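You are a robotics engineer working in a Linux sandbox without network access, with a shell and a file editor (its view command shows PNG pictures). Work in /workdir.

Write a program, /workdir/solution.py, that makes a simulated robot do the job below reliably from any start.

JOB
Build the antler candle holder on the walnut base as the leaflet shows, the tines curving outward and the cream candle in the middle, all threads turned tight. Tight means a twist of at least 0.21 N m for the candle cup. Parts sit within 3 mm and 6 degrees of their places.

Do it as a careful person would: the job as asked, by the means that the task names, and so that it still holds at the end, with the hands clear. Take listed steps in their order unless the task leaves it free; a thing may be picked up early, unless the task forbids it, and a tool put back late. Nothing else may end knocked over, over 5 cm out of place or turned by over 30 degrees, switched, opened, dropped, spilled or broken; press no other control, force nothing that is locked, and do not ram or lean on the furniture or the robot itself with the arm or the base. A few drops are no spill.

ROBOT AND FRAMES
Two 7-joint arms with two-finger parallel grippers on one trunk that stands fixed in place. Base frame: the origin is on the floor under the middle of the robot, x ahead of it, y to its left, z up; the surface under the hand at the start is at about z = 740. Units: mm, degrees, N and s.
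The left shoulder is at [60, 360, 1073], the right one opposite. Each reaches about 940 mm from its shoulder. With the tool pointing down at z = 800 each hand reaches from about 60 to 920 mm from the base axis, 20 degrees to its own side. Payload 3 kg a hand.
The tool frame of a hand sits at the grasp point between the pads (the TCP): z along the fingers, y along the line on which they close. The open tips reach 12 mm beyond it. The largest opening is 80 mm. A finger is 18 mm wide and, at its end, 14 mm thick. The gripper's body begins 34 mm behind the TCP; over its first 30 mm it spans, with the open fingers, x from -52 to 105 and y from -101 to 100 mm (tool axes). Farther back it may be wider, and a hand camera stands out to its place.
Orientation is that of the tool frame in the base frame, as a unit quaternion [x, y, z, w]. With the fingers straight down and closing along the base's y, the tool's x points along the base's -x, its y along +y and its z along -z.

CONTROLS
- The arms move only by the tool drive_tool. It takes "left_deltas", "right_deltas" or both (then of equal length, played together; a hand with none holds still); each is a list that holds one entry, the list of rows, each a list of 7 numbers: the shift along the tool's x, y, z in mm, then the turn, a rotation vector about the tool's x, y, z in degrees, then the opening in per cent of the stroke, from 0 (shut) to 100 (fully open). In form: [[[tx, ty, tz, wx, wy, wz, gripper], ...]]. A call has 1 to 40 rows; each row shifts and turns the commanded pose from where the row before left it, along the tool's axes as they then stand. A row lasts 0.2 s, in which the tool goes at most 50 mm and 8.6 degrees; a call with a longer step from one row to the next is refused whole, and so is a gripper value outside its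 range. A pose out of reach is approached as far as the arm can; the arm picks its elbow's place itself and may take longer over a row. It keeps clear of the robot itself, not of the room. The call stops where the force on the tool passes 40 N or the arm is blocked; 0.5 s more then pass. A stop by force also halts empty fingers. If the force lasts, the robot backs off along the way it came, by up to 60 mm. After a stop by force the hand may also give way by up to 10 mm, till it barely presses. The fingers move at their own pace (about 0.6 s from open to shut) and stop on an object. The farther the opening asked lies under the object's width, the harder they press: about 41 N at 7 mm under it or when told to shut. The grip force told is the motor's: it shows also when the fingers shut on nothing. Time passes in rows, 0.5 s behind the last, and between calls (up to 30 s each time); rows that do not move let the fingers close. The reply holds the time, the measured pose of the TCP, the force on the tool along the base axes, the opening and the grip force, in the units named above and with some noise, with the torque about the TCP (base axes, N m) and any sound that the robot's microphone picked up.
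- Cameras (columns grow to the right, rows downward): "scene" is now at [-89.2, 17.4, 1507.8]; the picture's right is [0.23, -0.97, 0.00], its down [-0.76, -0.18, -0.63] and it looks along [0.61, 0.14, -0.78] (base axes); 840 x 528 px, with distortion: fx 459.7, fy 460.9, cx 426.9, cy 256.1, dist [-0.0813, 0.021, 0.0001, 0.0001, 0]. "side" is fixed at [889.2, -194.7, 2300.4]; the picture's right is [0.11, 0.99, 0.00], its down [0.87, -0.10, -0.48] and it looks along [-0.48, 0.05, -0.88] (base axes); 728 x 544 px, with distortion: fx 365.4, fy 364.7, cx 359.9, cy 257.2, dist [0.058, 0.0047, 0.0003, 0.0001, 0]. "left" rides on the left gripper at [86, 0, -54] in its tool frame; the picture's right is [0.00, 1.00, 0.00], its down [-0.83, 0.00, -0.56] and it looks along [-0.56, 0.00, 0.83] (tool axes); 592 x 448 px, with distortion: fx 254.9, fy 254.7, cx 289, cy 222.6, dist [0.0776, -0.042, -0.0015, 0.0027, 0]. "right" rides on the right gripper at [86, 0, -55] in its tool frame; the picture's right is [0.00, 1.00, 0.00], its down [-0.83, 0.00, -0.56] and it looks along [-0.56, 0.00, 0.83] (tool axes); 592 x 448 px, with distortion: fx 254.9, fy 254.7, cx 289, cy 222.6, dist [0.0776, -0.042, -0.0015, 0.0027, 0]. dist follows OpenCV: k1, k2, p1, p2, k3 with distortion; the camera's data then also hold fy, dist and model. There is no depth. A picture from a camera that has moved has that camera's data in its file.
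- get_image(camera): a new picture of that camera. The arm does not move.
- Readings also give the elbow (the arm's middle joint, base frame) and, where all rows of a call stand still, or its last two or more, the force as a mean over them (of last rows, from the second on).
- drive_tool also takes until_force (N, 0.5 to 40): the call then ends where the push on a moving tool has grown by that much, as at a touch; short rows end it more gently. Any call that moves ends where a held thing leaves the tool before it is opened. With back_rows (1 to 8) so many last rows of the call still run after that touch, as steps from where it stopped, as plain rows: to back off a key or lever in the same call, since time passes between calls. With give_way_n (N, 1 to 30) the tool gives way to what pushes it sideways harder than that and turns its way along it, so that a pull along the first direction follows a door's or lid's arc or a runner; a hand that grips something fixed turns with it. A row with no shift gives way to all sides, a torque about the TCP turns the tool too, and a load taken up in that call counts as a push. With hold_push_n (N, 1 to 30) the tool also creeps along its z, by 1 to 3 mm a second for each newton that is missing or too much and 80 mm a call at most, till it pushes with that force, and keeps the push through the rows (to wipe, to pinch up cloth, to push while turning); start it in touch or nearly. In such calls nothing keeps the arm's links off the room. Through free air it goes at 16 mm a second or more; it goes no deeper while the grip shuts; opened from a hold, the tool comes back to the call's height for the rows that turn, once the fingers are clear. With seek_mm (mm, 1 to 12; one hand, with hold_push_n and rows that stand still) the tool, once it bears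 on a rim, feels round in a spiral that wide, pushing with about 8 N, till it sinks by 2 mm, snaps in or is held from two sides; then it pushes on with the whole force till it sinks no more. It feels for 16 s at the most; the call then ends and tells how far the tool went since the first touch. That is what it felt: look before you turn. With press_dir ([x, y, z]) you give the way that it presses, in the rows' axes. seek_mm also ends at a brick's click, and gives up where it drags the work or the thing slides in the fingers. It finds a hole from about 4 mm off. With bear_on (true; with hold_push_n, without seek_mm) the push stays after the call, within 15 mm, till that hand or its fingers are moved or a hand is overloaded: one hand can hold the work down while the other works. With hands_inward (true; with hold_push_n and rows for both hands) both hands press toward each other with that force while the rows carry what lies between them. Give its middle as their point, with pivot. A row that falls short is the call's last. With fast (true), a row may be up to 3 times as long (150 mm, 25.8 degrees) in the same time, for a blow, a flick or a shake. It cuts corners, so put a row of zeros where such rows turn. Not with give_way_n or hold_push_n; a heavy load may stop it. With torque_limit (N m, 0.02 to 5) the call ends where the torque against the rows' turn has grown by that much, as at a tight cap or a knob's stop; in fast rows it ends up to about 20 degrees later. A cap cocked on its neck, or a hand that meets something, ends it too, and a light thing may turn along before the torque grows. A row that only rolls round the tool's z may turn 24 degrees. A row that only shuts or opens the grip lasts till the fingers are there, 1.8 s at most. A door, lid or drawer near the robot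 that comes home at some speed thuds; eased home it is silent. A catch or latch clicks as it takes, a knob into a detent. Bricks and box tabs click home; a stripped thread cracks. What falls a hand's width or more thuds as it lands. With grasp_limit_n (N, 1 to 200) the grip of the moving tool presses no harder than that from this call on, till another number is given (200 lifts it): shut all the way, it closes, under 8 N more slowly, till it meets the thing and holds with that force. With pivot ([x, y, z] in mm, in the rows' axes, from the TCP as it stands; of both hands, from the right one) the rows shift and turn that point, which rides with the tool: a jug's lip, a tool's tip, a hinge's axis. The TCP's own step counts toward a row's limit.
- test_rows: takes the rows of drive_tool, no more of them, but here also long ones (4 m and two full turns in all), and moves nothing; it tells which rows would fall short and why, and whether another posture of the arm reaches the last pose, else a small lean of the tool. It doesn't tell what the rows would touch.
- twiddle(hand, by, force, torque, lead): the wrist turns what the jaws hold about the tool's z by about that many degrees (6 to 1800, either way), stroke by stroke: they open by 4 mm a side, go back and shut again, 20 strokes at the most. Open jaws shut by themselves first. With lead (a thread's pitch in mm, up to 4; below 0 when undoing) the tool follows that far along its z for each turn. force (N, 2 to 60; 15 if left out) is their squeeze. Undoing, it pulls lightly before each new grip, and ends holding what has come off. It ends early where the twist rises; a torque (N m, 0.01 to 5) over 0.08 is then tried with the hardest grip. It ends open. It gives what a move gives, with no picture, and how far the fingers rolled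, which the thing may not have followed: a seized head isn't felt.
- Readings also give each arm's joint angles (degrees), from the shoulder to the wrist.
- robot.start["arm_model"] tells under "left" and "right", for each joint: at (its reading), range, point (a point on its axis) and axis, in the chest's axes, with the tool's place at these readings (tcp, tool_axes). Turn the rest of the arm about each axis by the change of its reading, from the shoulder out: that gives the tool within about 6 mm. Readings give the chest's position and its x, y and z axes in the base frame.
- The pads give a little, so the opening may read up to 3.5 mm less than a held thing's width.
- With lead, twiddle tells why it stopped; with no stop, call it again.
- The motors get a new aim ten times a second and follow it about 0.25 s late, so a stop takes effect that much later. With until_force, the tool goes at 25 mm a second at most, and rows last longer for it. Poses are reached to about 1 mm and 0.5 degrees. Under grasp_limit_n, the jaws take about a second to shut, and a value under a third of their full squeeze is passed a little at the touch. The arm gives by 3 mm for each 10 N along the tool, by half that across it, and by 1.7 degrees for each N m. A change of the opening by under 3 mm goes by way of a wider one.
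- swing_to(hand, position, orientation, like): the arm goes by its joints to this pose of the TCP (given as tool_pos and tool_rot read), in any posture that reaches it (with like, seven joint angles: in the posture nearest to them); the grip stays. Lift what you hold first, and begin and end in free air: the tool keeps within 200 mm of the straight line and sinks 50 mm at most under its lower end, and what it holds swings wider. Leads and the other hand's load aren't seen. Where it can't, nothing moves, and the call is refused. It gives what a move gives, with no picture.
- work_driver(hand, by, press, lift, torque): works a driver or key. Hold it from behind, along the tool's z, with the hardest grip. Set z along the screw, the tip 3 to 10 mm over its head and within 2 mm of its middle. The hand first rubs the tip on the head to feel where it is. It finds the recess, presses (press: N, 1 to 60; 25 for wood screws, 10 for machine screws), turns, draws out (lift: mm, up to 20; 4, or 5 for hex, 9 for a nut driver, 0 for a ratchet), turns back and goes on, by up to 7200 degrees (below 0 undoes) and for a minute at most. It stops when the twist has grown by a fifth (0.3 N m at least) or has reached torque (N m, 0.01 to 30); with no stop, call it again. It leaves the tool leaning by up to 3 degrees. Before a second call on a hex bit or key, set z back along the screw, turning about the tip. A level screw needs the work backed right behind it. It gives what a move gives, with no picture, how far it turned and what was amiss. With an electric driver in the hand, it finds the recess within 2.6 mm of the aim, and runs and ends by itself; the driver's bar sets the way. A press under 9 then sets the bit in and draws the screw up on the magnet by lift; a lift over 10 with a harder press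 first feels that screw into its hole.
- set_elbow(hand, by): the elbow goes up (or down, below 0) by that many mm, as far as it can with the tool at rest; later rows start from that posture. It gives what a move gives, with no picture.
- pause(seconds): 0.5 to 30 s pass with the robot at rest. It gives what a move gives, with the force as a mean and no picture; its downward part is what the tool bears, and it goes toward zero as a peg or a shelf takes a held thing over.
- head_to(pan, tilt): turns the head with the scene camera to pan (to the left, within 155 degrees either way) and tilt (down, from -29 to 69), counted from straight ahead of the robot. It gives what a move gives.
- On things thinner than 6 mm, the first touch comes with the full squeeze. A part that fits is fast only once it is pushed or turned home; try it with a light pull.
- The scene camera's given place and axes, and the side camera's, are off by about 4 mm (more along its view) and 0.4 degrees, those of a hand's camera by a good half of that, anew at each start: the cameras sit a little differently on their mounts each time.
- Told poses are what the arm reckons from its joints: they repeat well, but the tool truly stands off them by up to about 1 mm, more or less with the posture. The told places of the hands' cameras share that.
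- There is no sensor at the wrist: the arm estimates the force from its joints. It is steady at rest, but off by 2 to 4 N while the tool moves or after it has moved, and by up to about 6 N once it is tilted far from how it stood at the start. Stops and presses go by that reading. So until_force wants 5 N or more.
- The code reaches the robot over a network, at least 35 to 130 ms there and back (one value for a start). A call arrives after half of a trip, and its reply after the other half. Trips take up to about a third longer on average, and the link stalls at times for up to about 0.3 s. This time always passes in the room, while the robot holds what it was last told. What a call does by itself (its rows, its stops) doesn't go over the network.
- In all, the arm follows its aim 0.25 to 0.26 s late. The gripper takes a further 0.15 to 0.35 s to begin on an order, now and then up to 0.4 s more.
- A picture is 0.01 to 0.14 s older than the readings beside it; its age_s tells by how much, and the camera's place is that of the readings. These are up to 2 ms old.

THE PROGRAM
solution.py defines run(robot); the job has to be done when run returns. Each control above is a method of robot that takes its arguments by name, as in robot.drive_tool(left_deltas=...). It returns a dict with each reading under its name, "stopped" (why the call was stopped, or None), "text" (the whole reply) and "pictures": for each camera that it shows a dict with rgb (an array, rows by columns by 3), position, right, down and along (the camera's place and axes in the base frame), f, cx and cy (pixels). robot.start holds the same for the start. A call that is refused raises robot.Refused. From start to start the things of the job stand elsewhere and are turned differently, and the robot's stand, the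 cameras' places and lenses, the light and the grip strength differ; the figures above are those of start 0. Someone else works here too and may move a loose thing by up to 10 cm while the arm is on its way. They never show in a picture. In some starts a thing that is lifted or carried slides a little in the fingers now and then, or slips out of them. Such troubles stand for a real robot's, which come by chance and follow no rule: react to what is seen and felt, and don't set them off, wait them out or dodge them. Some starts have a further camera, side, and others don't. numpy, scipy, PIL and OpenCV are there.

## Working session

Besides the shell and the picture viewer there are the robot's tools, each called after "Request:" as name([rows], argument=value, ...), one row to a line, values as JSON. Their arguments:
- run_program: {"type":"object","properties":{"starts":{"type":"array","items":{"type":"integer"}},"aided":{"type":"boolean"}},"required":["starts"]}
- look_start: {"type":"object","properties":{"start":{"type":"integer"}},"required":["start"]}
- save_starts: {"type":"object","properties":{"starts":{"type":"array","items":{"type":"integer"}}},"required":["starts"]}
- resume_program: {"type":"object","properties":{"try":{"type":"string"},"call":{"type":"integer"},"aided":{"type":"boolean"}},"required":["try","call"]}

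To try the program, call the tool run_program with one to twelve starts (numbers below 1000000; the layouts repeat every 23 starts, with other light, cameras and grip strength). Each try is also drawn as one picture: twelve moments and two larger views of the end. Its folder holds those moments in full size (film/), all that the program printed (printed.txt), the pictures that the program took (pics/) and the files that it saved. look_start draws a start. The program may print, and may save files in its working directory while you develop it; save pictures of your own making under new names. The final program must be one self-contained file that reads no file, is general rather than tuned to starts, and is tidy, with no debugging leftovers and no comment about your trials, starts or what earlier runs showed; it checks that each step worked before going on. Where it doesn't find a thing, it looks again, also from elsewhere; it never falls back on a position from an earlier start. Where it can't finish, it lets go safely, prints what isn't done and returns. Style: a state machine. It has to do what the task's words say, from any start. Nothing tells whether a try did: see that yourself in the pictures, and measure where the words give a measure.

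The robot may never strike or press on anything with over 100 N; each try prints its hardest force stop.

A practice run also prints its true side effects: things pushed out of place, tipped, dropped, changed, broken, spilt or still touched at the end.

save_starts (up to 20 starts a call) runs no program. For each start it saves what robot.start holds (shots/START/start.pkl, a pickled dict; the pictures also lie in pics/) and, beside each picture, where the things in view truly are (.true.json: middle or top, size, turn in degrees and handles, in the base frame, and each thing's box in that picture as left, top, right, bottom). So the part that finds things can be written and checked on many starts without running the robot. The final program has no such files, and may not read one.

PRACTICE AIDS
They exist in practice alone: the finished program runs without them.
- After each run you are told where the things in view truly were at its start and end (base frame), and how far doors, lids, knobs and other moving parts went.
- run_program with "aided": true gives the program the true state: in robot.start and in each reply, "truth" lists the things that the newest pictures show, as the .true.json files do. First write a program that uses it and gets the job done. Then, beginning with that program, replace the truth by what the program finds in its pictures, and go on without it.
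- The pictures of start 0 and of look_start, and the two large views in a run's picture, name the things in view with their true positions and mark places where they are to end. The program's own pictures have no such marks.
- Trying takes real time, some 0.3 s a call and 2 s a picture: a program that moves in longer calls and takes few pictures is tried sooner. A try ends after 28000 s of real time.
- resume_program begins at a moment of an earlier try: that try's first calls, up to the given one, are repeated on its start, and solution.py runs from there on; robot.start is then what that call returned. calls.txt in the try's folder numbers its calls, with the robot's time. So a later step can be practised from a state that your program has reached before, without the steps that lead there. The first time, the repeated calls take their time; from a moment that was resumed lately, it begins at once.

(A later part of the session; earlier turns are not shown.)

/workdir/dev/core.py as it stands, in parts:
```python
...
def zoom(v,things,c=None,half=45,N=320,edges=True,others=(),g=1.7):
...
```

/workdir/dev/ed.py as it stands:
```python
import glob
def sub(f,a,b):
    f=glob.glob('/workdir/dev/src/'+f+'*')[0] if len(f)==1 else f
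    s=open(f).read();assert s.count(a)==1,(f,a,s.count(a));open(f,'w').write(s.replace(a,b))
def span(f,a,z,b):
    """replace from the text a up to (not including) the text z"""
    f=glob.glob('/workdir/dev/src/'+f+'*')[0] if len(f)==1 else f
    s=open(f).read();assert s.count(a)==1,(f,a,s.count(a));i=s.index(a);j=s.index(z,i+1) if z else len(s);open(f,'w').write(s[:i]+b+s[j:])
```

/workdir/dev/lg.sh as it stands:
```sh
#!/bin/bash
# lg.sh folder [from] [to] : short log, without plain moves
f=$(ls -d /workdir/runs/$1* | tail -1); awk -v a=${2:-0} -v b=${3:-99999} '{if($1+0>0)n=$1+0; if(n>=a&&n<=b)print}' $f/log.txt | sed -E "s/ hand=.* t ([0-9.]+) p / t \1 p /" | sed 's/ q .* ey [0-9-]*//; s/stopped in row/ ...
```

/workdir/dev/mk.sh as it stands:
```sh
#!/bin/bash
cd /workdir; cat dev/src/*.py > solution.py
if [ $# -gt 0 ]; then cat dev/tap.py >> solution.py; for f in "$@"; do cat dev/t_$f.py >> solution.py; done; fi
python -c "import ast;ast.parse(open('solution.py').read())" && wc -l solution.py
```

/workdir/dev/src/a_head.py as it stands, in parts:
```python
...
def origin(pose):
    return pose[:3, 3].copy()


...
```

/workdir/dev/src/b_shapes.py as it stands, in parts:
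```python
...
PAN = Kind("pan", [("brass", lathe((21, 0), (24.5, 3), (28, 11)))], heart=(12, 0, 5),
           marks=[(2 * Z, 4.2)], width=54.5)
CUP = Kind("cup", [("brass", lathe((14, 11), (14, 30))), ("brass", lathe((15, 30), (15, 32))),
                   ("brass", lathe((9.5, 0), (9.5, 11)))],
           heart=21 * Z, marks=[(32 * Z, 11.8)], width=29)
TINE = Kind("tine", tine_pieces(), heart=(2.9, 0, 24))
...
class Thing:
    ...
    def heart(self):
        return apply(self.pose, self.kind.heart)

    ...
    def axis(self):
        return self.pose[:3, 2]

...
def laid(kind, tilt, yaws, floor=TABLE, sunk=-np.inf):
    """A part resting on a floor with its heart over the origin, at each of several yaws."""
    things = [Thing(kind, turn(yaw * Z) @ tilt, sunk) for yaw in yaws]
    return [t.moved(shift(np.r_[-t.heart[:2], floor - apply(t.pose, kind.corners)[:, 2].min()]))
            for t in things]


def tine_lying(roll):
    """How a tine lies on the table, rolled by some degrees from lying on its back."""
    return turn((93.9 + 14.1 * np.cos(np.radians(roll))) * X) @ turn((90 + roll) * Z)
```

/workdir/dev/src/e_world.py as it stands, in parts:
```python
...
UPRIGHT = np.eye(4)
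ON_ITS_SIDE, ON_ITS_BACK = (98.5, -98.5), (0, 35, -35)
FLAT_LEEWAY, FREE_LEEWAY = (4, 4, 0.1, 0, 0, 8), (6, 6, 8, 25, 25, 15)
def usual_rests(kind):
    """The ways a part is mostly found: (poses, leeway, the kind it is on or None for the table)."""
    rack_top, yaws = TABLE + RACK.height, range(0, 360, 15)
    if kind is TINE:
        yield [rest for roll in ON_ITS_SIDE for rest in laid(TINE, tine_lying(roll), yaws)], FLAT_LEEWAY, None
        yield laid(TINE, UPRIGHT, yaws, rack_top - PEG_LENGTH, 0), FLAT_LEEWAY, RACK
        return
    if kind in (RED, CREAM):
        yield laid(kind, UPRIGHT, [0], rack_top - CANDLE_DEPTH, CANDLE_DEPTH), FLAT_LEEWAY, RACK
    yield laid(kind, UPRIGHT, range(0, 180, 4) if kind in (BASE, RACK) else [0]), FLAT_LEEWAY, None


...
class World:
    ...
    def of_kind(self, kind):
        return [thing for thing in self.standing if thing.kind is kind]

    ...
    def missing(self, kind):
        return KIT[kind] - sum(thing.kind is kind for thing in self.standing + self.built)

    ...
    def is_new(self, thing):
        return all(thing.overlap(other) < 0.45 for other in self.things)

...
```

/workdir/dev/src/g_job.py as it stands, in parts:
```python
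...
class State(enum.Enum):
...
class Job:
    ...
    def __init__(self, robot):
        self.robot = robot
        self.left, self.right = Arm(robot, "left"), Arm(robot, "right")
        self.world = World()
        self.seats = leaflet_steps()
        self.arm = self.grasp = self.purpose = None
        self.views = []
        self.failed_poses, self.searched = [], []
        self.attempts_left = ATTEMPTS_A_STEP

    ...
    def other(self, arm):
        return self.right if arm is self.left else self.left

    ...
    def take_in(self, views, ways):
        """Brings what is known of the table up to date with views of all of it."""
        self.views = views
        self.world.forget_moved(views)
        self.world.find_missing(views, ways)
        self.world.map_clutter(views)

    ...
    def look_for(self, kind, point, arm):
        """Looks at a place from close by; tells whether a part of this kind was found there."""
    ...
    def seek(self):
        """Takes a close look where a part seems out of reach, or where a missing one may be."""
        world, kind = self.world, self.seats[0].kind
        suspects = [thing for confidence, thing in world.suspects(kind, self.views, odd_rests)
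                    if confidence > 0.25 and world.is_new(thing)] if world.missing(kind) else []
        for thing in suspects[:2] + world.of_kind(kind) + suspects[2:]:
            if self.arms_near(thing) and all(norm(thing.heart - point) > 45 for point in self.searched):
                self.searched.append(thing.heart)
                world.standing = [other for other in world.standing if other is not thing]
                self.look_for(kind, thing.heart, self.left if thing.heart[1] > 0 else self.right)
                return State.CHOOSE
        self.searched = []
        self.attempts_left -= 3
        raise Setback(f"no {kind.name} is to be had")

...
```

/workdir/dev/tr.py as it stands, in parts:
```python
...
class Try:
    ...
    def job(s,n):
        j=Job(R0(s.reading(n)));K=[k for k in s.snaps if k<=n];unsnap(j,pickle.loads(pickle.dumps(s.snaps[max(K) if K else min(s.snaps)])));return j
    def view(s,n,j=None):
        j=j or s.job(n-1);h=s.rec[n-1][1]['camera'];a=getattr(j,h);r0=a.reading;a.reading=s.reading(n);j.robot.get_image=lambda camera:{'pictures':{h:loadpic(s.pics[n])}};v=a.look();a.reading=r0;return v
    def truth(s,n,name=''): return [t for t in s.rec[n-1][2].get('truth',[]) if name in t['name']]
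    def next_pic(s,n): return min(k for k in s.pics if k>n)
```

View /workdir/v/a.png

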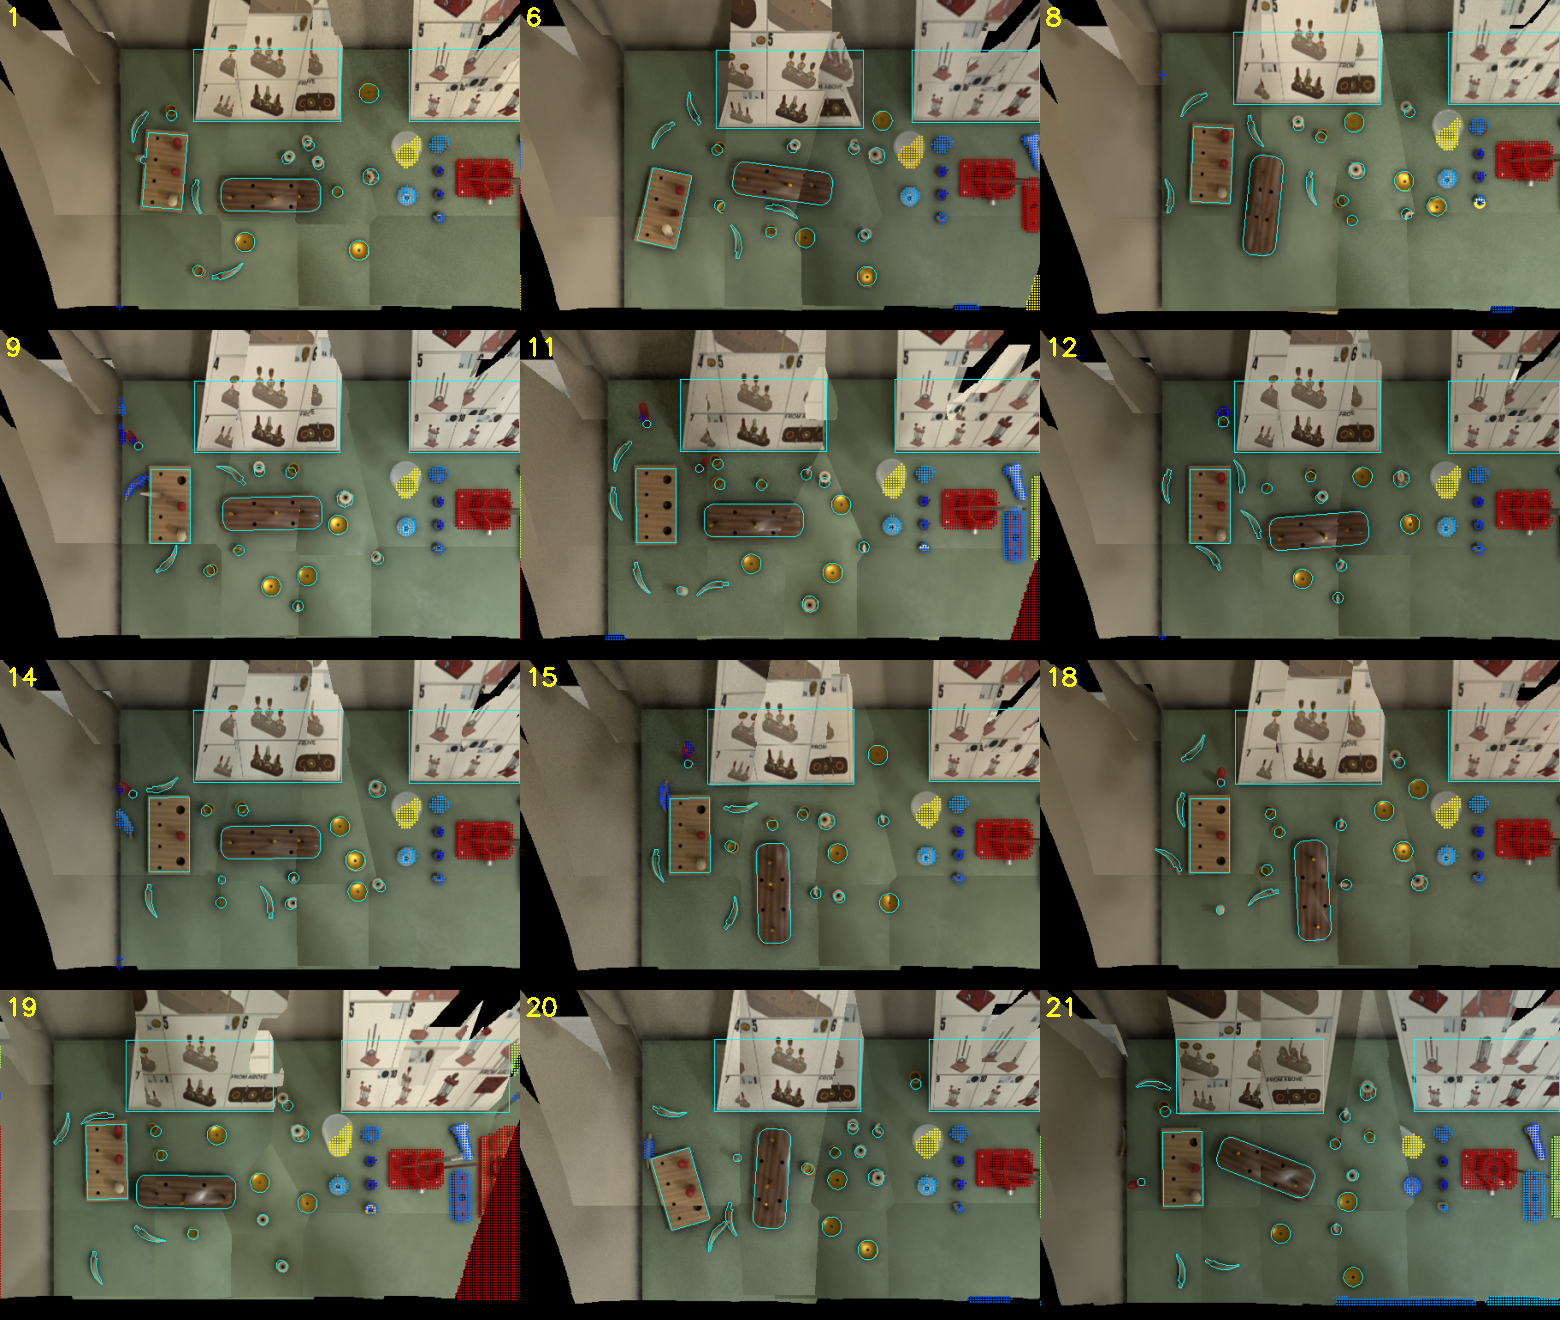

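```bash
cd /workdir/dev; cat > /tmp/e.py <<'E'
import sys;sys.path.insert(0,'/workdir/dev')
from ed import *
sub('e','''ON_ITS_SIDE, ON_ITS_BACK = (98.5, -98.5), (0, 35, -35)''','''ON_ITS_SIDE, ON_ITS_BACK = (98.5, -98.5), (0, 35, -35)''')
sub('e','''        yield [rest for roll in ON_ITS_SIDE for rest in laid(TINE, tine_lying(roll), yaws)], FLAT_LEEWAY, None
''','''        for rolls in (ON_ITS_SIDE, ON_ITS_BACK):
            yield [rest for roll in rolls for rest in laid(TINE, tine_lying(roll), yaws)], FLAT_LEEWAY, None
''')
sub('e','''    if kind is TINE:
        yield [rest for roll in ON_ITS_BACK for rest in laid(TINE, tine_lying(roll), range(0, 360, 15))], FLAT_LEEWAY, None
''','')
sub('g','''        self.views = []
        self.failed_poses, self.searched = [], []
''','''        self.views, self.failed_poses = [], []
        self.to_inspect = {}
''')
sub('g','''        self.views = views
''','''        self.views, self.to_inspect = views, {}
''')
span('g','''        suspects = [thing for confidence, thing in world.suspects''','''        self.attempts_left -= 3''','''        if kind not in self.to_inspect:
            suspects = [thing for confidence, thing in world.suspects(kind, self.views, odd_rests)
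                        if confidence > 0.25 and world.is_new(thing)] if world.missing(kind) else []
            self.to_inspect[kind] = suspects[:2] + world.of_kind(kind) + suspects[2:]
        if self.to_inspect[kind]:
            thing, *later = self.to_inspect[kind]
            self.to_inspect[kind] = [other for other in later if norm(other.heart - thing.heart) > 45]
            world.standing = [other for other in world.standing if other is not thing]
            self.look_for(kind, thing.heart, self.left if thing.heart[1] > 0 else self.right)
            return State.CHOOSE
''')
E
python /tmp/e.py; echo '{"most":8,"real":3600}' > cfg.json; ./mk.sh full; cat /tmp/a.txt /tmp/b.txt
```

```text
2005 solution.py
```

Request:
run_program(starts=[25,26,27,30,33,36,39,45], aided=true)

```text
start 25: the program ran to its end; ended at 1562 s after 808 calls; force stops 1, the hardest at 40 N; side effects: none; picture: runs/018_start25/film.png
truly, at the start (base frame, mm): walnut base middle [472.0, 85.0, 797.0], turned -75.0 degrees; knobbly antler crown middle [703.0, -63.0, 753.0], turned 75.0 degrees; antler sleeve middle [507.0, -140.0, 757.0], turned -100.0 degrees; drip pan middle [761.0, -182.0, 745.0], turned -132.0 degrees; candle middle [669.0, 370.0, 783.0], turned 90.0 degrees; antler sleeve middle [617.0, 134.0, 757.0], turned 98.0 degrees; drip pan middle [495.0, -221.0, 745.0], turned -22.0 degrees; candle middle [599.0, 370.0, 783.0], turned 90.0 degrees; antler sleeve middle [721.0, 73.0, 757.0], turned -72.0 degrees; drip pan middle [617.0, -35.0, 745.0], turned -75.0 degrees; candle middle [739.0, 370.0, 783.0], turned 90.0 degrees; antler tine middle [474.0, 284.0, 746.0], turned 85.0 degrees; antler tine middle [478.0, 485.0, 746.0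], turned 98.0 degrees; antler tine middle [777.0, 245.0, 746.0], turned 52.0 degrees; antler tine middle [645.0, 273.0, 746.0], turned -151.0 degrees; candle cup middle [834.0, 375.0, 756.0], turned -137.0 degrees
truly, at the end (base frame, mm): walnut base middle [471.0, 88.0, 797.0], turned -81.0 degrees; knobbly antler crown middle [471.0, 88.0, 793.0], turned 85.0 degrees; antler sleeve middle [487.0, -10.0, 797.0], turned 54.0 degrees; drip pan middle [471.0, 88.0, 845.0], turned -119.0 degrees; candle middle [669.0, 370.0, 783.0], turned 90.0 degrees; antler sleeve middle [471.0, 88.0, 823.0], turned 129.0 degrees; drip pan middle [488.0, -11.0, 819.0], turned -12.0 degrees; candle middle [599.0, 370.0, 783.0], turned 90.0 degrees; antler sleeve middle [455.0, 187.0, 797.0], turned -118.0 degrees; drip pan middle [456.0, 187.0, 819.0], turned -79.0 degrees; candle middle [739.0, 370.0, 783.0], turned 90.0 degrees; antler tine middle [502.0, 144.0, 809.0], turned -80.0 degrees; antler tine middle [540.0, 554.0, 736.0], turned 92.0 degrees; antler tine middle [517.0, 46.0, 809.0], turned -79.0 degrees; antler tine middle [441.0, 34.0, 809.0], turned 95.0 degrees; candle cup middle [456.0, 187.0, 833.0], turned 46.0 degrees
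call 57 MOUNT: the sleeve slipped out of the fingers
call 82 PICK: the sleeve slipped out of the fingers
call 83 SURVEY: stopped (left hand): the held thing left the tool; the commanded pose is now the measured one
call 508 MOUNT: the tine does not find its seat
call 513 SET_DOWN: the tine slipped out of the fingers
call 698 SET_DOWN: the tine slipped out of the fingers
Not done: tine, red candle, red candle, cream candle
real 3232

start 26: the program ran to its end; ended at 1205 s after 623 calls; force stops 0; side effects: none; picture: runs/018_start26/film.png
truly, at the start (base frame, mm): walnut base middle [624.0, 117.0, 797.0], turned -90.0 degrees; knobbly antler crown middle [632.0, -181.0, 753.0], turned -26.0 degrees; antler sleeve middle [512.0, 17.0, 757.0], turned -47.0 degrees; drip pan middle [488.0, -91.0, 745.0], turned -134.0 degrees; candle middle [616.0, 334.0, 783.0], turned 90.0 degrees; antler sleeve middle [746.0, -24.0, 757.0], turned -48.0 degrees; drip pan middle [800.0, -137.0, 745.0], turned -104.0 degrees; candle middle [546.0, 334.0, 783.0], turned 90.0 degrees; antler sleeve middle [717.0, -210.0, 757.0], turned -113.0 degrees; drip pan middle [697.0, -102.0, 745.0], turned 168.0 degrees; candle middle [741.0, 277.0, 778.0], turned -160.0 degrees; antler tine middle [459.0, 477.0, 746.0], turned -101.0 degrees; antler tine middle [530.0, 243.0, 746.0], turned -144.0 degrees; antler tine middle [864.0, 428.0, 746.0], turned -51.0 degrees; antler tine middle [726.0, 497.0, 746.0], turned -11.0 degrees; candle cup middle [765.0, 118.0, 756.0], turned -73.0 degrees
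truly, at the end (base frame, mm): walnut base middle [623.0, 117.0, 797.0], turned -93.0 degrees; knobbly antler crown middle [623.0, 117.0, 793.0], turned 77.0 degrees; antler sleeve middle [618.0, 17.0, 797.0], turned 4.0 degrees; drip pan middle [618.0, 18.0, 819.0], turned 44.0 degrees; candle middle [619.0, 17.0, 870.0], turned -126.0 degrees; antler sleeve middle [628.0, 217.0, 797.0], turned 159.0 degrees; drip pan middle [623.0, 117.0, 845.0], turned -151.0 degrees; candle middle [623.0, 117.0, 896.0], turned 68.0 degrees; antler sleeve middle [623.0, 117.0, 823.0], turned -49.0 degrees; drip pan middle [628.0, 216.0, 819.0], turned -14.0 degrees; candle middle [628.0, 217.0, 870.0], turned -159.0 degrees; antler tine middle [664.0, 166.0, 809.0], turned -90.0 degrees; antler tine middle [582.0, 69.0, 809.0], turned 87.0 degrees; antler tine middle [587.0, 168.0, 809.0], turned 88.0 degrees; antler tine middle [659.0, 65.0, 809.0], turned -94.0 degrees; candle cup middle [618.0, 17.0, 833.0], turned 115.0 degrees
All done.
real 2574

start 27: the program ran to its end; ended at 1122 s after 590 calls; force stops 0; side effects: none; picture: runs/018_start27/film.png
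truly, at the start (base frame, mm): walnut base middle [678.0, 142.0, 797.0], turned -90.0 degrees; knobbly antler crown middle [802.0, -1.0, 753.0], turned -63.0 degrees; antler sleeve middle [509.0, -89.0, 757.0], turned -175.0 degrees; drip pan middle [520.0, 81.0, 745.0], turned 141.0 degrees; candle middle [704.0, 343.0, 783.0], turned 93.0 degrees; antler sleeve middle [853.0, -231.0, 757.0], turned -75.0 degrees; drip pan middle [452.0, -241.0, 745.0], turned -113.0 degrees; candle middle [635.0, 339.0, 783.0], turned 93.0 degrees; antler sleeve middle [716.0, -57.0, 757.0], turned -137.0 degrees; drip pan middle [621.0, -170.0, 745.0], turned -20.0 degrees; candle middle [746.0, 487.0, 778.0], turned 45.0 degrees; antler tine middle [498.0, 197.0, 746.0], turned -73.0 degrees; antler tine middle [531.0, 167.0, 746.0], turned 90.0 degrees; antler tine middle [830.0, 326.0, 755.0], turned 133.0 degrees; antler tine middle [902.0, 417.0, 746.0], turned -7.0 degrees; candle cup middle [529.0, 275.0, 756.0], turned 80.0 degrees
truly, at the end (base frame, mm): walnut base middle [678.0, 140.0, 797.0], turned -93.0 degrees; knobbly antler crown middle [678.0, 140.0, 793.0], turned 70.0 degrees; antler sleeve middle [674.0, 40.0, 797.0], turned 158.0 degrees; drip pan middle [684.0, 240.0, 819.0], turned -57.0 degrees; candle middle [674.0, 40.0, 870.0], turned -101.0 degrees; antler sleeve middle [678.0, 140.0, 823.0], turned 175.0 degrees; drip pan middle [674.0, 40.0, 819.0], turned 65.0 degrees; candle middle [678.0, 139.0, 896.0], turned -154.0 degrees; antler sleeve middle [683.0, 239.0, 797.0], turned -92.0 degrees; drip pan middle [678.0, 140.0, 845.0], turned 111.0 degrees; candle middle [684.0, 240.0, 870.0], turned 153.0 degrees; antler tine middle [637.0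, 92.0, 809.0], turned 88.0 degrees; antler tine middle [715.0, 89.0, 809.0], turned -91.0 degrees; antler tine middle [720.0, 188.0, 809.0], turned -91.0 degrees; antler tine middle [642.0, 191.0, 809.0], turned 88.0 degrees; candle cup middle [683.0, 240.0, 833.0], turned 45.0 degrees
All done.
real 2434

start 30: the program ran to its end; ended at 812 s after 408 calls; force stops 0; side effects: none; picture: runs/018_start30/film.png
truly, at the start (base frame, mm): walnut base middle [624.0, 167.0, 797.0], turned -90.0 degrees; knobbly antler crown middle [647.0, -24.0, 753.0], turned 164.0 degrees; antler sleeve middle [745.0, -35.0, 757.0], turned 32.0 degrees; drip pan middle [412.0, 38.0, 745.0], turned -19.0 degrees; candle middle [669.0, 420.0, 783.0], turned 90.0 degrees; antler sleeve middle [609.0, -109.0, 757.0], turned 13.0 degrees; drip pan middle [508.0, 100.0, 745.0], turned 81.0 degrees; candle middle [599.0, 420.0, 783.0], turned 90.0 degrees; antler sleeve middle [377.0, -104.0, 757.0], turned -60.0 degrees; drip pan middle [457.0, -74.0, 745.0], turned 155.0 degrees; candle middle [739.0, 420.0, 783.0], turned 90.0 degrees; antler tine middle [501.0, 247.0, 746.0], turned 167.0 degrees; antler tine middle [560.0, 502.0, 747.0], turned 47.0 degrees; antler tine middle [759.0, 297.0, 746.0], turned 154.0 degrees; antler tine middle [877.0, 463.0, 746.0], turned 166.0 degrees; candle cup middle [558.0, 349.0, 756.0], turned -132.0 degrees
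truly, at the end (base frame, mm): walnut base middle [624.0, 167.0, 797.0], turned -90.0 degrees; knobbly antler crown middle [624.0, 167.0, 793.0], turned -79.0 degrees; antler sleeve middle [624.0, 66.0, 797.0], turned 74.0 degrees; drip pan middle [624.0, 266.0, 819.0], turned -35.0 degrees; candle middle [669.0, 420.0, 783.0], turned 90.0 degrees; antler sleeve middle [624.0, 167.0, 823.0], turned 39.0 degrees; drip pan middle [625.0, 67.0, 819.0], turned -112.0 degrees; candle middle [599.0, 420.0, 783.0], turned 90.0 degrees; antler sleeve middle [624.0, 267.0, 797.0], turned -115.0 degrees; drip pan middle [448.0, 1.0, 745.0], turned 154.0 degrees; candle middle [739.0, 420.0, 783.0], turned 90.0 degrees; antler tine middle [501.0, 247.0, 746.0], turned 167.0 degrees; antler tine middle [560.0, 502.0, 747.0], turned 47.0 degrees; antler tine middle [759.0, 297.0, 746.0], turned 154.0 degrees; antler tine middle [877.0, 463.0, 746.0], turned 166.0 degrees; candle cup middle [558.0, 349.0, 756.0], turned -132.0 degrees
call 41 MOUNT: the sleeve slipped out of the fingers
Not done: pan, cup, cup, cup, tine, tine, tine, tine, red candle, red candle, cream candle
real 1485

start 33: the program ran to its end; ended at 1452 s after 765 calls; force stops 0; side effects: none; picture: runs/018_start33/film.png
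truly, at the start (base frame, mm): walnut base middle [618.0, 165.0, 797.0], turned -91.0 degrees; knobbly antler crown middle [699.0, -100.0, 753.0], turned -26.0 degrees; antler sleeve middle [567.0, -48.0, 757.0], turned -110.0 degrees; drip pan middle [614.0, -160.0, 745.0], turned -18.0 degrees; candle middle [669.0, 420.0, 783.0], turned 90.0 degrees; antler sleeve middle [715.0, -22.0, 757.0], turned 32.0 degrees; drip pan middle [475.0, -47.0, 745.0], turned 30.0 degrees; candle middle [599.0, 420.0, 783.0], turned 90.0 degrees; antler sleeve middle [718.0, 49.0, 757.0], turned 4.0 degrees; drip pan middle [499.0, 168.0, 745.0], turned 161.0 degrees; candle middle [739.0, 420.0, 783.0], turned 90.0 degrees; antler tine middle [494.0, 338.0, 746.0], turned 91.0 degrees; antler tine middle [696.0, 545.0, 746.0], turned 88.0 degrees; antler tine middle [733.0, 318.0, 746.0], turned 12.0 degrees; antler tine middle [798.0, 351.0, 746.0], turned -47.0 degrees; candle cup middle [729.0, 184.0, 756.0], turned -169.0 degrees
truly, at the end (base frame, mm): walnut base middle [619.0, 164.0, 797.0], turned -93.0 degrees; knobbly antler crown middle [619.0, 164.0, 793.0], turned -70.0 degrees; antler sleeve middle [614.0, 65.0, 797.0], turned -148.0 degrees; drip pan middle [619.0, 164.0, 845.0], turned -139.0 degrees; candle middle [623.0, 264.0, 870.0], turned -179.0 degrees; antler sleeve middle [619.0, 164.0, 823.0], turned 35.0 degrees; drip pan middle [614.0, 64.0, 819.0], turned -120.0 degrees; candle middle [618.0, 164.0, 896.0], turned -102.0 degrees; antler sleeve middle [623.0, 263.0, 797.0], turned 18.0 degrees; drip pan middle [623.0, 263.0, 819.0], turned 162.0 degrees; candle middle [614.0, 64.0, 870.0], turned 77.0 degrees; antler tine middle [655.0,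 112.0, 809.0], turned -93.0 degrees; antler tine middle [582.0, 216.0, 809.0], turned 88.0 degrees; antler tine middle [577.0, 116.0, 809.0], turned 88.0 degrees; antler tine middle [659.0, 212.0, 809.0], turned -92.0 degrees; candle cup middle [619.0, 164.0, 859.0], turned 92.0 degrees
call 153 PICK: the cup slipped out of the fingers
call 154 SURVEY: stopped (left hand): the held thing left the tool; the commanded pose is now the measured one
call 308 PICK: the cup is not where it was
call 329 PICK: the cup is not where it was
call 350 PICK: the cup is not where it was
call 584 PICK: the tine slipped out of the fingers
call 585 SURVEY: stopped (right hand): the held thing left the tool; the commanded pose is now the measured one
All done.
real 3011

start 36: the program ran to its end; ended at 854 s after 480 calls; force stops 0; side effects: none; picture: runs/018_start36/film.png
truly, at the start (base frame, mm): walnut base middle [624.0, 117.0, 797.0], turned -90.0 degrees; knobbly antler crown middle [514.0, -295.0, 753.0], turned -176.0 degrees; antler sleeve middle [667.0, -193.0, 757.0], turned 51.0 degrees; drip pan middle [576.0, -96.0, 745.0], turned 114.0 degrees; candle middle [669.0, 370.0, 783.0], turned 90.0 degrees; antler sleeve middle [515.0, 61.0, 757.0], turned 179.0 degrees; drip pan middle [491.0, 133.0, 745.0], turned 44.0 degrees; candle middle [599.0, 370.0, 783.0], turned 90.0 degrees; antler sleeve middle [426.0, 22.0, 757.0], turned -73.0 degrees; drip pan middle [858.0, -169.0, 745.0], turned -131.0 degrees; candle middle [853.0, 370.0, 778.0], turned -42.0 degrees; antler tine middle [482.0, 253.0, 746.0], turned 72.0 degrees; antler tine middle [432.0, 402.0, 746.0], turned 159.0 degrees; antler tine middle [744.0, 310.0, 746.0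], turned 49.0 degrees; antler tine middle [774.0, 494.0, 746.0], turned 42.0 degrees; candle cup middle [620.0, 502.0, 756.0], turned 46.0 degrees
truly, at the end (base frame, mm): walnut base middle [623.0, 118.0, 797.0], turned -92.0 degrees; knobbly antler crown middle [623.0, 118.0, 793.0], turned -161.0 degrees; antler sleeve middle [623.0, 118.0, 823.0], turned -100.0 degrees; drip pan middle [619.0, 18.0, 819.0], turned -83.0 degrees; candle middle [669.0, 370.0, 783.0], turned 90.0 degrees; antler sleeve middle [620.0, 17.0, 797.0], turned 26.0 degrees; drip pan middle [627.0, 217.0, 819.0], turned 32.0 degrees; candle middle [599.0, 370.0, 783.0], turned 90.0 degrees; antler sleeve middle [627.0, 217.0, 797.0], turned 61.0 degrees; drip pan middle [623.0, 118.0, 845.0], turned -100.0 degrees; candle middle [853.0, 370.0, 778.0], turned -42.0 degrees; antler tine middle [482.0, 253.0, 746.0], turned 72.0 degrees; antler tine middle [432.0, 402.0, 746.0], turned 159.0 degrees; antler tine middle [744.0, 310.0, 746.0], turned 49.0 degrees; antler tine middle [774.0, 494.0, 746.0], turned 42.0 degrees; candle cup middle [627.0, 218.0, 833.0], turned 81.0 degrees
call 38 MOUNT: the crown slipped out of the fingers
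call 219 MOUNT: the pan slipped out of the fingers
call 262 PICK: the cup slipped out of the fingers
call 263 SURVEY: stopped (left hand): the held thing left the tool; the commanded pose is now the measured one
call 418 SEEK: no cup is to be had
call 440 SEEK: no cup is to be had
call 460 SEEK: no cup is to be had
call 480 SEEK: no cup is to be had
quit, left 8
real 1847

start 39: the program ran to its end; ended at 1380 s after 746 calls; force stops 0; side effects: none; picture: runs/018_start39/film.png
truly, at the start (base frame, mm): walnut base middle [609.0, 105.0, 797.0], turned -91.0 degrees; knobbly antler crown middle [806.0, -191.0, 753.0], turned -48.0 degrees; antler sleeve middle [442.0, -33.0, 757.0], turned -101.0 degrees; drip pan middle [446.0, 52.0, 745.0], turned 132.0 degrees; candle middle [589.0, 419.0, 783.0], turned 86.0 degrees; antler sleeve middle [752.0, -62.0, 757.0], turned 68.0 degrees; drip pan middle [494.0, -213.0, 745.0], turned -173.0 degrees; candle middle [519.0, 424.0, 783.0], turned 86.0 degrees; antler sleeve middle [652.0, -88.0, 757.0], turned -144.0 degrees; drip pan middle [669.0, -197.0, 745.0], turned 35.0 degrees; candle middle [659.0, 415.0, 783.0], turned 86.0 degrees; antler tine middle [445.0, 198.0, 746.0], turned 76.0 degrees; antler tine middle [567.0, 297.0, 746.0], turned -98.0 degrees; antler tine middle [720.0, 406.0, 746.0], turned 147.0 degrees; antler tine middle [755.0, 195.0, 746.0], turned 141.0 degrees; candle cup middle [701.0, 176.0, 756.0], turned -4.0 degrees
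truly, at the end (base frame, mm): walnut base middle [609.0, 105.0, 797.0], turned -95.0 degrees; knobbly antler crown middle [609.0, 105.0, 793.0], turned 127.0 degrees; antler sleeve middle [617.0, 204.0, 797.0], turned 75.0 degrees; drip pan middle [617.0, 204.0, 819.0], turned -61.0 degrees; candle middle [617.0, 204.0, 870.0], turned -110.0 degrees; antler sleeve middle [609.0, 105.0, 823.0], turned -128.0 degrees; drip pan middle [602.0, 5.0, 819.0], turned -176.0 degrees; candle middle [609.0, 105.0, 896.0], turned 62.0 degrees; antler sleeve middle [601.0, 5.0, 797.0], turned 33.0 degrees; drip pan middle [609.0, 105.0, 845.0], turned -162.0 degrees; candle middle [601.0, 5.0, 870.0], turned -102.0 degrees; antler tine middle [644.0, 52.0, 809.0], turned -94.0 degrees; antler tine middle [566.0, 58.0, 809.0], turned 87.0 degrees; antler tine middle [575.0, 157.0, 809.0], turned 88.0 degrees; antler tine middle [652.0, 152.0, 809.0], turned -95.0 degrees; candle cup middle [601.0, 5.0, 833.0], turned 153.0 degrees
call 538 PICK: the tine is not where it was
call 668 PICK: the red candle is not where it was
All done.
real 2858

start 45: the program ran to its end; ended at 1590 s after 826 calls; force stops 2, the hardest at 40 N; side effects: none; picture: runs/018_start45/film.png
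truly, at the start (base frame, mm): walnut base middle [612.0, 192.0, 797.0], turned -93.0 degrees; knobbly antler crown middle [815.0, -141.0, 753.0], turned -123.0 degrees; antler sleeve middle [551.0, -81.0, 757.0], turned -71.0 degrees; drip pan middle [637.0, -147.0, 745.0], turned -120.0 degrees; candle middle [660.0, 433.0, 783.0], turned 93.0 degrees; antler sleeve middle [661.0, -68.0, 757.0], turned -22.0 degrees; drip pan middle [452.0, 212.0, 745.0], turned 28.0 degrees; candle middle [590.0, 429.0, 783.0], turned 93.0 degrees; antler sleeve middle [441.0, 40.0, 757.0], turned 172.0 degrees; drip pan middle [420.0, -161.0, 745.0], turned -179.0 degrees; candle middle [730.0, 437.0, 783.0], turned 93.0 degrees; antler tine middle [515.0, 443.0, 746.0], turned 119.0 degrees; antler tine middle [382.0, 388.0, 746.0], turned 160.0 degrees; antler tine middle [775.0, 211.0, 746.0], turned -65.0 degrees; antler tine middle [857.0, 503.0, 746.0], turned 38.0 degrees; candle cup middle [726.0, 352.0, 756.0], turned -79.0 degrees
truly, at the end (base frame, mm): walnut base middle [612.0, 192.0, 797.0], turned -95.0 degrees; knobbly antler crown middle [612.0, 192.0, 793.0], turned -12.0 degrees; antler sleeve middle [602.0, 92.0, 797.0], turned 131.0 degrees; drip pan middle [603.0, 92.0, 819.0], turned 145.0 degrees; candle middle [603.0, 92.0, 870.0], turned 93.0 degrees; antler sleeve middle [621.0, 291.0, 797.0], turned -179.0 degrees; drip pan middle [622.0, 291.0, 819.0], turned 6.0 degrees; candle middle [612.0, 192.0, 896.0], turned -106.0 degrees; antler sleeve middle [611.0, 192.0, 823.0], turned 151.0 degrees; drip pan middle [611.0, 192.0, 845.0], turned 160.0 degrees; candle middle [622.0, 291.0, 870.0], turned 90.0 degrees; antler tine middle [655.0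, 238.0, 809.0], turned -95.0 degrees; antler tine middle [569.0, 146.0, 809.0], turned 83.0 degrees; antler tine middle [646.0, 138.0, 809.0], turned -96.0 degrees; antler tine middle [578.0, 246.0, 809.0], turned 84.0 degrees; candle cup middle [612.0, 192.0, 859.0], turned 3.0 degrees
call 37 PICK: the crown is not where it was
call 606 PICK: stopped (left hand): the force on the tool passed its limit at 40 N (the readings are from after the stop); the commanded pose is now the measured one
All done.
real 3058
```

```bash
cd /workdir; cat /tmp/a.txt /tmp/b.txt; dev/lg.sh 018_start30 125 260 | grep -v "until_for\|grasp_lim" | cut -c1-120 | head -40
```

```text
0 ey 389 sim 596 cpu 55 {'CHOO': 17, 'PICK': 11, 'SET_': 8, 'MOUN': 9} cro:r sle:r16o9 tin:l tin:l32o17 tin:l5o22 red:l38o8 FAIL SET_DOWN red candle the left arm has no free way
All done.
1 ey 403 sim 566 cpu 80 {'CHOO': 48, 'PICK': 11} cro:r15 NO pan [[920.0, -180.0]] tin:r tin:l6o58 tin:l13o17g4
All done.
2 ey 411 sim 649 cpu 228 {'CHOO': 43, 'PICK': 59, 'MOUN': 54, 'SET_': 28, 'HAND': 43} pan:r cup:r tin:l tin:l15 tin:l15 tin:l31o35
All done.
3 ey 386 sim 674 cpu 66 {'CHOO': 17, 'PICK': 14, 'MOUN': 12, 'SET_': 11, 'HAND': 10} sle:r15 pan:r15 tin:l tin:l15 tin:l10o15 tin:l22o20
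All done.
4 ey 398 sim 525 cpu 61 {'CHOO': 32, 'PICK': 11, 'MOUN': 9} cro:r15 sle:r20o15 cup:r30 CLEARred:l CLEARred:l NO tine [[912.0, 411.0]] NO tine [[912.0, 411.0]]
All done.
5 ey 403 sim 654 cpu 105 {'CHOO': 56, 'PICK': 15, 'MOUN': 13, 'SET_': 11, 'HAND': 9} sle:r cup:r15 tin:l27o13 tin:l15o11 tin:l25o19g6 tin:l13o61g3
All done.
6 ey 374 sim 607 cpu 120 {'CHOO': 52, 'PICK': 14, 'SET_': 34, 'MOUN': 11, 'HAND': 9} cro:r sle:r NO pan [[839.0, -161.0]] tin:l tin:l15o27 tin:l35o36
All done.
7 ey 368 sim 607 cpu 50 {'CHOO': 15, 'PICK': 11, 'MOUN': 9, 'HAND': 9} tin:rg4 tin:l7o11 tin:l9o11 tin:l16o54g5
All done.
8 ey 398 sim 624 cpu 104 {'CHOO': 55, 'PICK': 16, 'SET_': 19} sle:r15 pan:r pan:r15 tin:r tin:l tin:l15o19g5 CLEARcre:l CLEARred:l NO tine [[603.0, 516.0]]
All done.
9 ey 410 sim 444 cpu 38 {'CHOO': 8, 'PICK': 11, 'MOUN': 8} tin:l tin:l15 NO tine [] NO tine []
All done.
10 ey 393 sim 667 cpu 69 {'CHOO': 21, 'PICK': 16, 'MOUN': 11, 'SET_': 10, 'HAND': 8} cup:r tin:l15 tin:l15 tin:l5o36 tin:l7o31g4
All done.
11 ey 365 sim 573 cpu 55 {'CHOO': 21, 'PICK': 11, 'MOUN': 9} tin:r15 tin:l14o19 tin:l11o30 NO tine [[679.0, 626.0]] red:l28g5
All done.
12 ey 378 sim 676 cpu 133 {'CHOO': 69, 'PICK': 21, 'SET_': 19, 'MOUN': 16} cro:r pan:r cup:l39o11g5 tin:l15 tin:l15 tin:l19o14g2 CLEARred:l CLEARred:l CLEARcre:l NO tine [[731.0, 531.0]]
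All done.
13 ey 402 sim 683 cpu 215 {'CHOO': 51, 'PICK': 65, 'SET_': 55, 'MOUN': 34} cro:l15 sle:r pan:r9o8g4 tin:l15 tin:l30 tin:l12o11g5 tin:l4o45
All done.
14 ey 398 sim 572 cpu 57 {'CHOO': 11, 'PICK': 14, 'SET_': 11, 'MOUN': 12, 'HAND': 8} cro:r15 tin:l17o10 tin:l9o28 NO tine [] red:l15
All done.
15 ey 379 sim 667 cpu 97 {'CHOO': 47, 'PICK': 11, 'SET_': 24} sle:r DRAGpan:r30 pan:r tin:r45 tin:l30 tin:l24o12 tin:l15 CLEARcre:l CLEARred:l NO tine [[586.0, 501.0]] red:l15
All done.
16 ey 370 sim 716 cpu 78 {'CHOO': 19, 'PICK': 21, 'SET_': 15, 'MOUN': 13, 'HAND': 8} cro:r15 sle:r pan:r15 cup:r tin:r45 tin:l12o9 tin:l23o25g6
All done.
17 ey 401 sim 666 cpu 64 {'CHOO': 14, 'PICK': 17, 'SET_': 13, 'MOUN': 12} cro:r15 sle:r30 sle:r42o9 tin:l15 tin:lg3 tin:l45g4 tin:l32o31g3
All done.
18 ey 399 sim 650 cpu 97 {'CHOO': 53, 'PICK': 17, 'MOUN': 9, 'SET_': 14} sle:r17o12g4 pan:r pan:r15 tin:l15 tin:l16o34 tin:l27o40 CLEARred:l CLEARred:l NO tine [[749.0, 489.0]]
All done.
19 ey 295 sim 643 cpu 155 {'CHOO': 65, 'PICK': 21, 'MOUN': 10, 'SET_': 51} sle:l30 tin:l15 tin:l17o7 tin:l15o45g4 CLEARred:l CLEARred:l CLEARcre:l NO tine [[813.0, 610.0]]
All done.
20 ey 373 sim 599 cpu 53 {'CHOO': 11, 'PICK': 13, 'MOUN': 9, 'SET_': 16} sle:r sle:r15 cup:r58g4 tin:l tin:l15 tin:l21o12 NO tine []
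All done.
21 ey 369 sim 516 cpu 53 {'CHOO': 16, 'PICK': 10, 'SET_': 18} cro:r49o9g2 sle:l15 cup:r tin:r15 tin:l30 NO tine [[904.0, 560.0]] NO tine [[904.0, 560.0]]
 locate sleeve 0.86 at [647.7 -120.5 755. ] moved [0.2 1.7 -0. ] turn [0. 0. 2.9]
== set_down left 14 sleeve call 130 real 612
 chose sleeve [539.1 -27.7 760. ] left MOUNT lean 0 open 46
 locate sleeve 0.90 at [538.4 -28.5 760. ] moved [-0.7 -0.7 0. ] turn [0. -0. 4.5]
== mount left 14 sleeve call 147 real 670
 best sleeve #0 0.79 moved [-0.2 0.3 -0. ] turn [0.1 0. 0. ]
 fit base 0.80 at [624.6 187.2 778. ] moved [1.1 1.8 -0. ] turn [0. -0. 0.]
 fit base 0.82 at [624.9 187.2 778. ] moved [0.3 0. 0. ] turn [0. -0. 0.1]
 best sleeve #0 0.66 moved [-0.3 -0.1 0.2] turn [-0.1 0. -1.6]
 chose pan [520.3 99.8 745. ] left MOUNT lean 0 open 72
 locate pan 0.75 at [520.5 98.5 744.9] moved [0.1 -1.3 -0. ] turn [0. -0. -0.7]
== mount left 13 pan call 163 real 726
 best pan #0 0.78 moved [1.8 0.6 -0.2] turn [-0. 0.4 0. ]
 fit base 0.89 at [625.3 187. 778. ] moved [0.4 -0.2 0. ] turn [-0. -0. -0.]
 fit base 0.89 at [625.1 187.2 778. ] moved [-0.2 0.1 0. ] turn [-0. -0. 0.]
 best pan #0 0.90 moved [-1. -0.1 0.8] turn [0.2 -0.1 0.5]
 chose pan [424.5 36.8 745. ] left MOUNT lean 0 open 72
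 locate pan 0.79 at [425.2 37.1 744.9] moved [0.7 0.3 -0. ] turn [-0. -0. -1.2]
== mount left 12 pan call 180 real 781
 best pan #0 0.87 moved [-1.9 -0. -0.7] turn [0.2 -0.8 0. ]
 fit base 0.69 at [623.8 185.7 778.1] moved [-1.4 -1.4 0.1] turn [-0. 0. 0.]
 fit base 0.70 at [623.9 185.9 778.1] moved [0.1 0.2 0.1] turn [-0. -0. -0.1]
 best pan #0 1.00 moved [-0.2 0.2 -1.6] turn [-0.1 -0. -2.4]
 chose pan [469.6 -75.2 745. ] left SET_DOWN lean 15 open 72
 locate pan 0.98 at [470. -73.4 744.9] moved [0.5 1.9 -0. ] turn [-0. 0. 1.3]
== set_down left 11 pan call 198 real 835
 chose pan [462.8 1.5 746. ] left DRAG lean 4 open 0
== drag left 11 pan call 205 real 862
 locate pan 0.71 at [464. 2.3 746. ] moved [1.2 0.8 0. ] turn [0. -0. -2.5]
 chose pan [464.3 -0.7 746. ] left DRAG lean 2 open 0
== drag left 11 pan call 215 real 889
 locate pan 0.71 at [464.6 -1.3 746. ] moved [0.2 -0.6 0. ] turn [-0. -0. 0.1]
 chose pan [463.8 -1.7 746. ] left DRAG lean 2 open 0
== drag left 11 pan call 225 real 914
 locate pan 0.77 at [456.2 4.3 746. ] moved [-7.6 6. 0. ] turn [0. 0. -0.5]
 chose pan [455.2 2.3 746. ] left DRAG lean 3 open 0
== drag left 11 pan call 236 real 947
 locate pan 0.70 at [457.6 -2.4 746. ] moved [2.4 -4.8 0. ] turn [-0. 0. 0.]
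 chose pan [459.9 -2.7 746. ] left DRAG lean 1 open 0
== drag left 11 pan call 247 real 977
```

View /workdir/runs/018_start36/film.png

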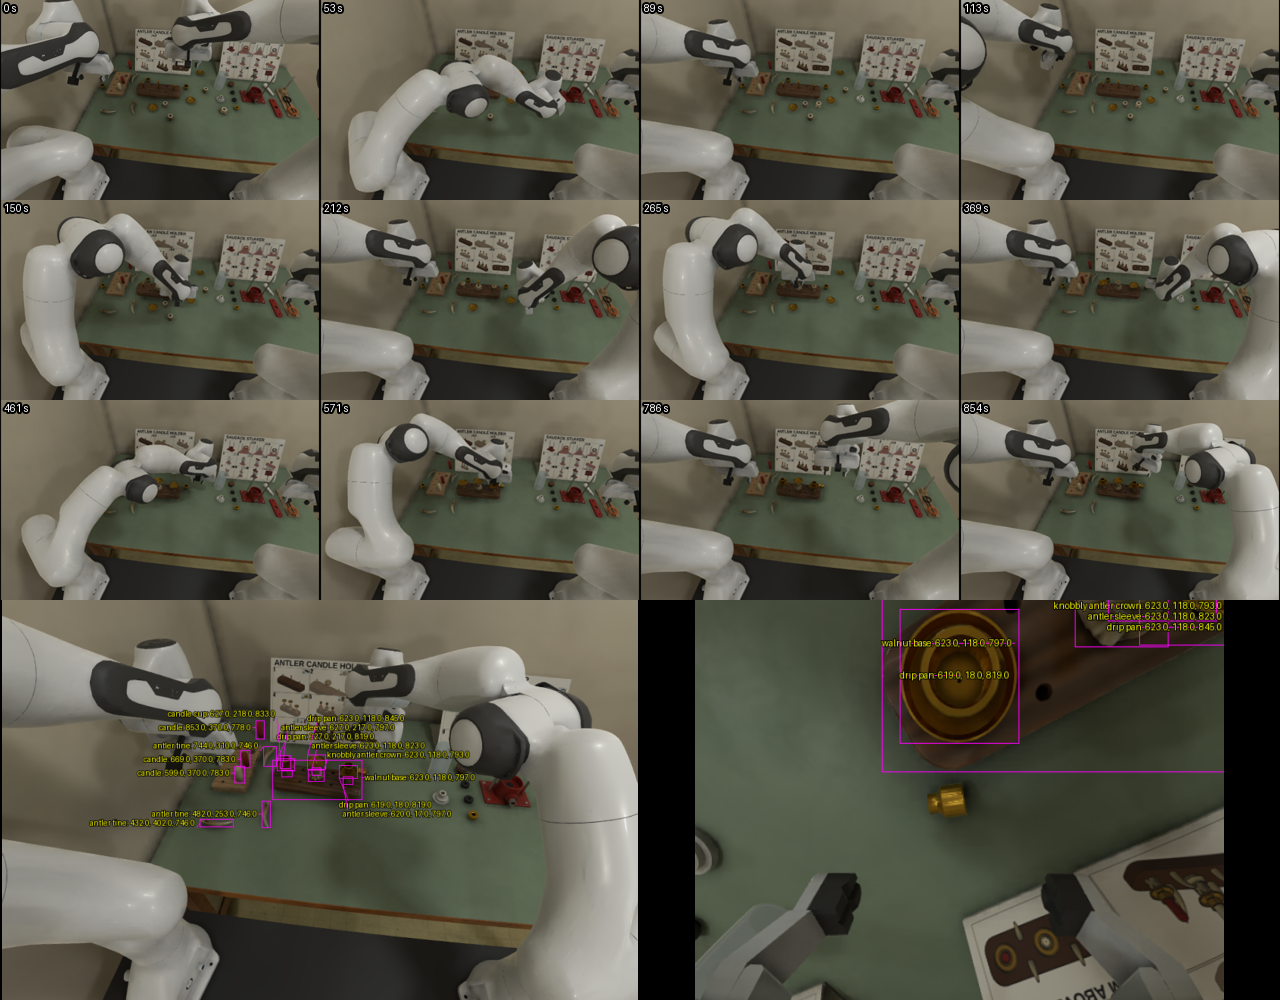

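```bash
cd /workdir/dev; ./lg.sh 018_start36 255 480 | grep -v "until_for\|grasp_lim\|fit base\|hold_push\|torque_l" | cut -c1-110 | head -30; cat > p5.py <<'E'
from tr import *
T=Try('018_start36');ims=[]
K=[n for n in sorted(T.pics) if n>263];j=T.job(400);V=[T.view(n,j) for n in K];w=j.world
print([(t.kind.name,t.heart.round()) for t in w.standing if t.kind is CUP])
near=sorted(V,key=lambda v:norm(origin(v.pose)-(760,20,760)))[:8]
S=w.suspects(CUP,near,fallen_rests,np.array([760,20,755.]))
print([(round(c,2),t.heart.round(),t.axis.round(1)) for c,t in S[:5]]);t=S[0][1]
ims=[zoom(v,[t],half=30,N=300,edges=False) for v in near[:8:2]]
T=Try('018_start30');j=T.job(205);v=T.view(205,j);w=j.world;p=w.of_kind(PAN)[0];w.standing.remove(p)
print([(x['centre'],x.get('tilt')) for x in T.truth(205,'pan')])
S=w.suspects(PAN,[v],fallen_rests,p.heart);print([(round(c,2),t.heart.round(),t.axis.round(1)) for c,t in S[:5]])
ims+=[zoom(v,[t],half=45,N=300) for c,t in S[:2]]+[zoom(T.view(T.next_pic(205),j),[],c=p.heart,half=45,N=300)];ims+=[ims[0]*0]*(8-len(ims))
cv2.imwrite('../v/a.png',np.vstack([np.hstack(ims[:4]),np.hstack(ims[4:])])[...,::-1])
E
python p5.py
```

```text
 locate cup 0.92 at [679.1 -62.7 761. ] moved [-1. -1.1 0. ] turn [0. 0. 1.5]
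!! Setback('the cup slipped out of the fingers')
== recover left 10 cup call 262 real 972
== survey left 10 cup call 262 real 973
!! Setback('stopped (left hand): the held thing left the tool
== recover left 10 cup call 263 real 974
== survey left 10 cup call 263 real 974
 chose cup [713.3 204.7 761. ] left MOUNT lean 0 open 46
 locate cup 0.73 at [714.5 204.1 761. ] moved [1.1 -0.7 0. ] turn [0. -0. -0.5]
== mount left 10 cup call 288 real 1040
 best cup #0 0.83 moved [-0.8 -0.2 0.4] turn [0.1 -0.4 -0. ]
== screw left 10 cup call 294 real 1074
 best cup #0 0.72 moved [-0.1 0.6 1.1] turn [-0. 0. -3.1]
 chose cup [619.5 503.6 761. ] left SET_DOWN lean 10 open 37
 locate cup 0.91 at [619.4 501.4 761. ] moved [-0.1 -2.2 0. ] turn [0. -0. -0.1]
== set_down left 9 cup call 347 real 1347
 chose cup [440. -79. 761.] left MOUNT lean 0 open 46
 locate cup 0.89 at [439.7 -77.9 761. ] moved [-0.3 1.1 0. ] turn [0. -0. 1.3]
== mount left 9 cup call 363 real 1412
 best cup #0 0.86 moved [-0.1 0.4 0.3] turn [0.1 0.2 0. ]
== screw left 9 cup call 368 real 1439
 best cup #0 0.70 moved [-1. 1.2 1.8] turn [-0.1 -0.1 -0.2]
== seek left 8 cup call 412 real 1667
== seek left 8 cup call 418 real 1688
!! Setback('no cup is to be had')
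== recover left 8 cup call 418 real 1688
== survey left 8 cup call 419 real 1692
== seek left 8 cup call 437 real 1733
== seek left 8 cup call 440 real 1746
!! Setback('no cup is to be had')
[('cup', array([692., -27., 755.]))]
[]Traceback (most recent call last):
  File "/workdir/dev/p5.py", line 7, in <module>
    print([(round(c,2),t.heart.round(),t.axis.round(1)) for c,t in S[:5]]);t=S[0][1]
                                                                             ~^^^
IndexError: list index out of range
```

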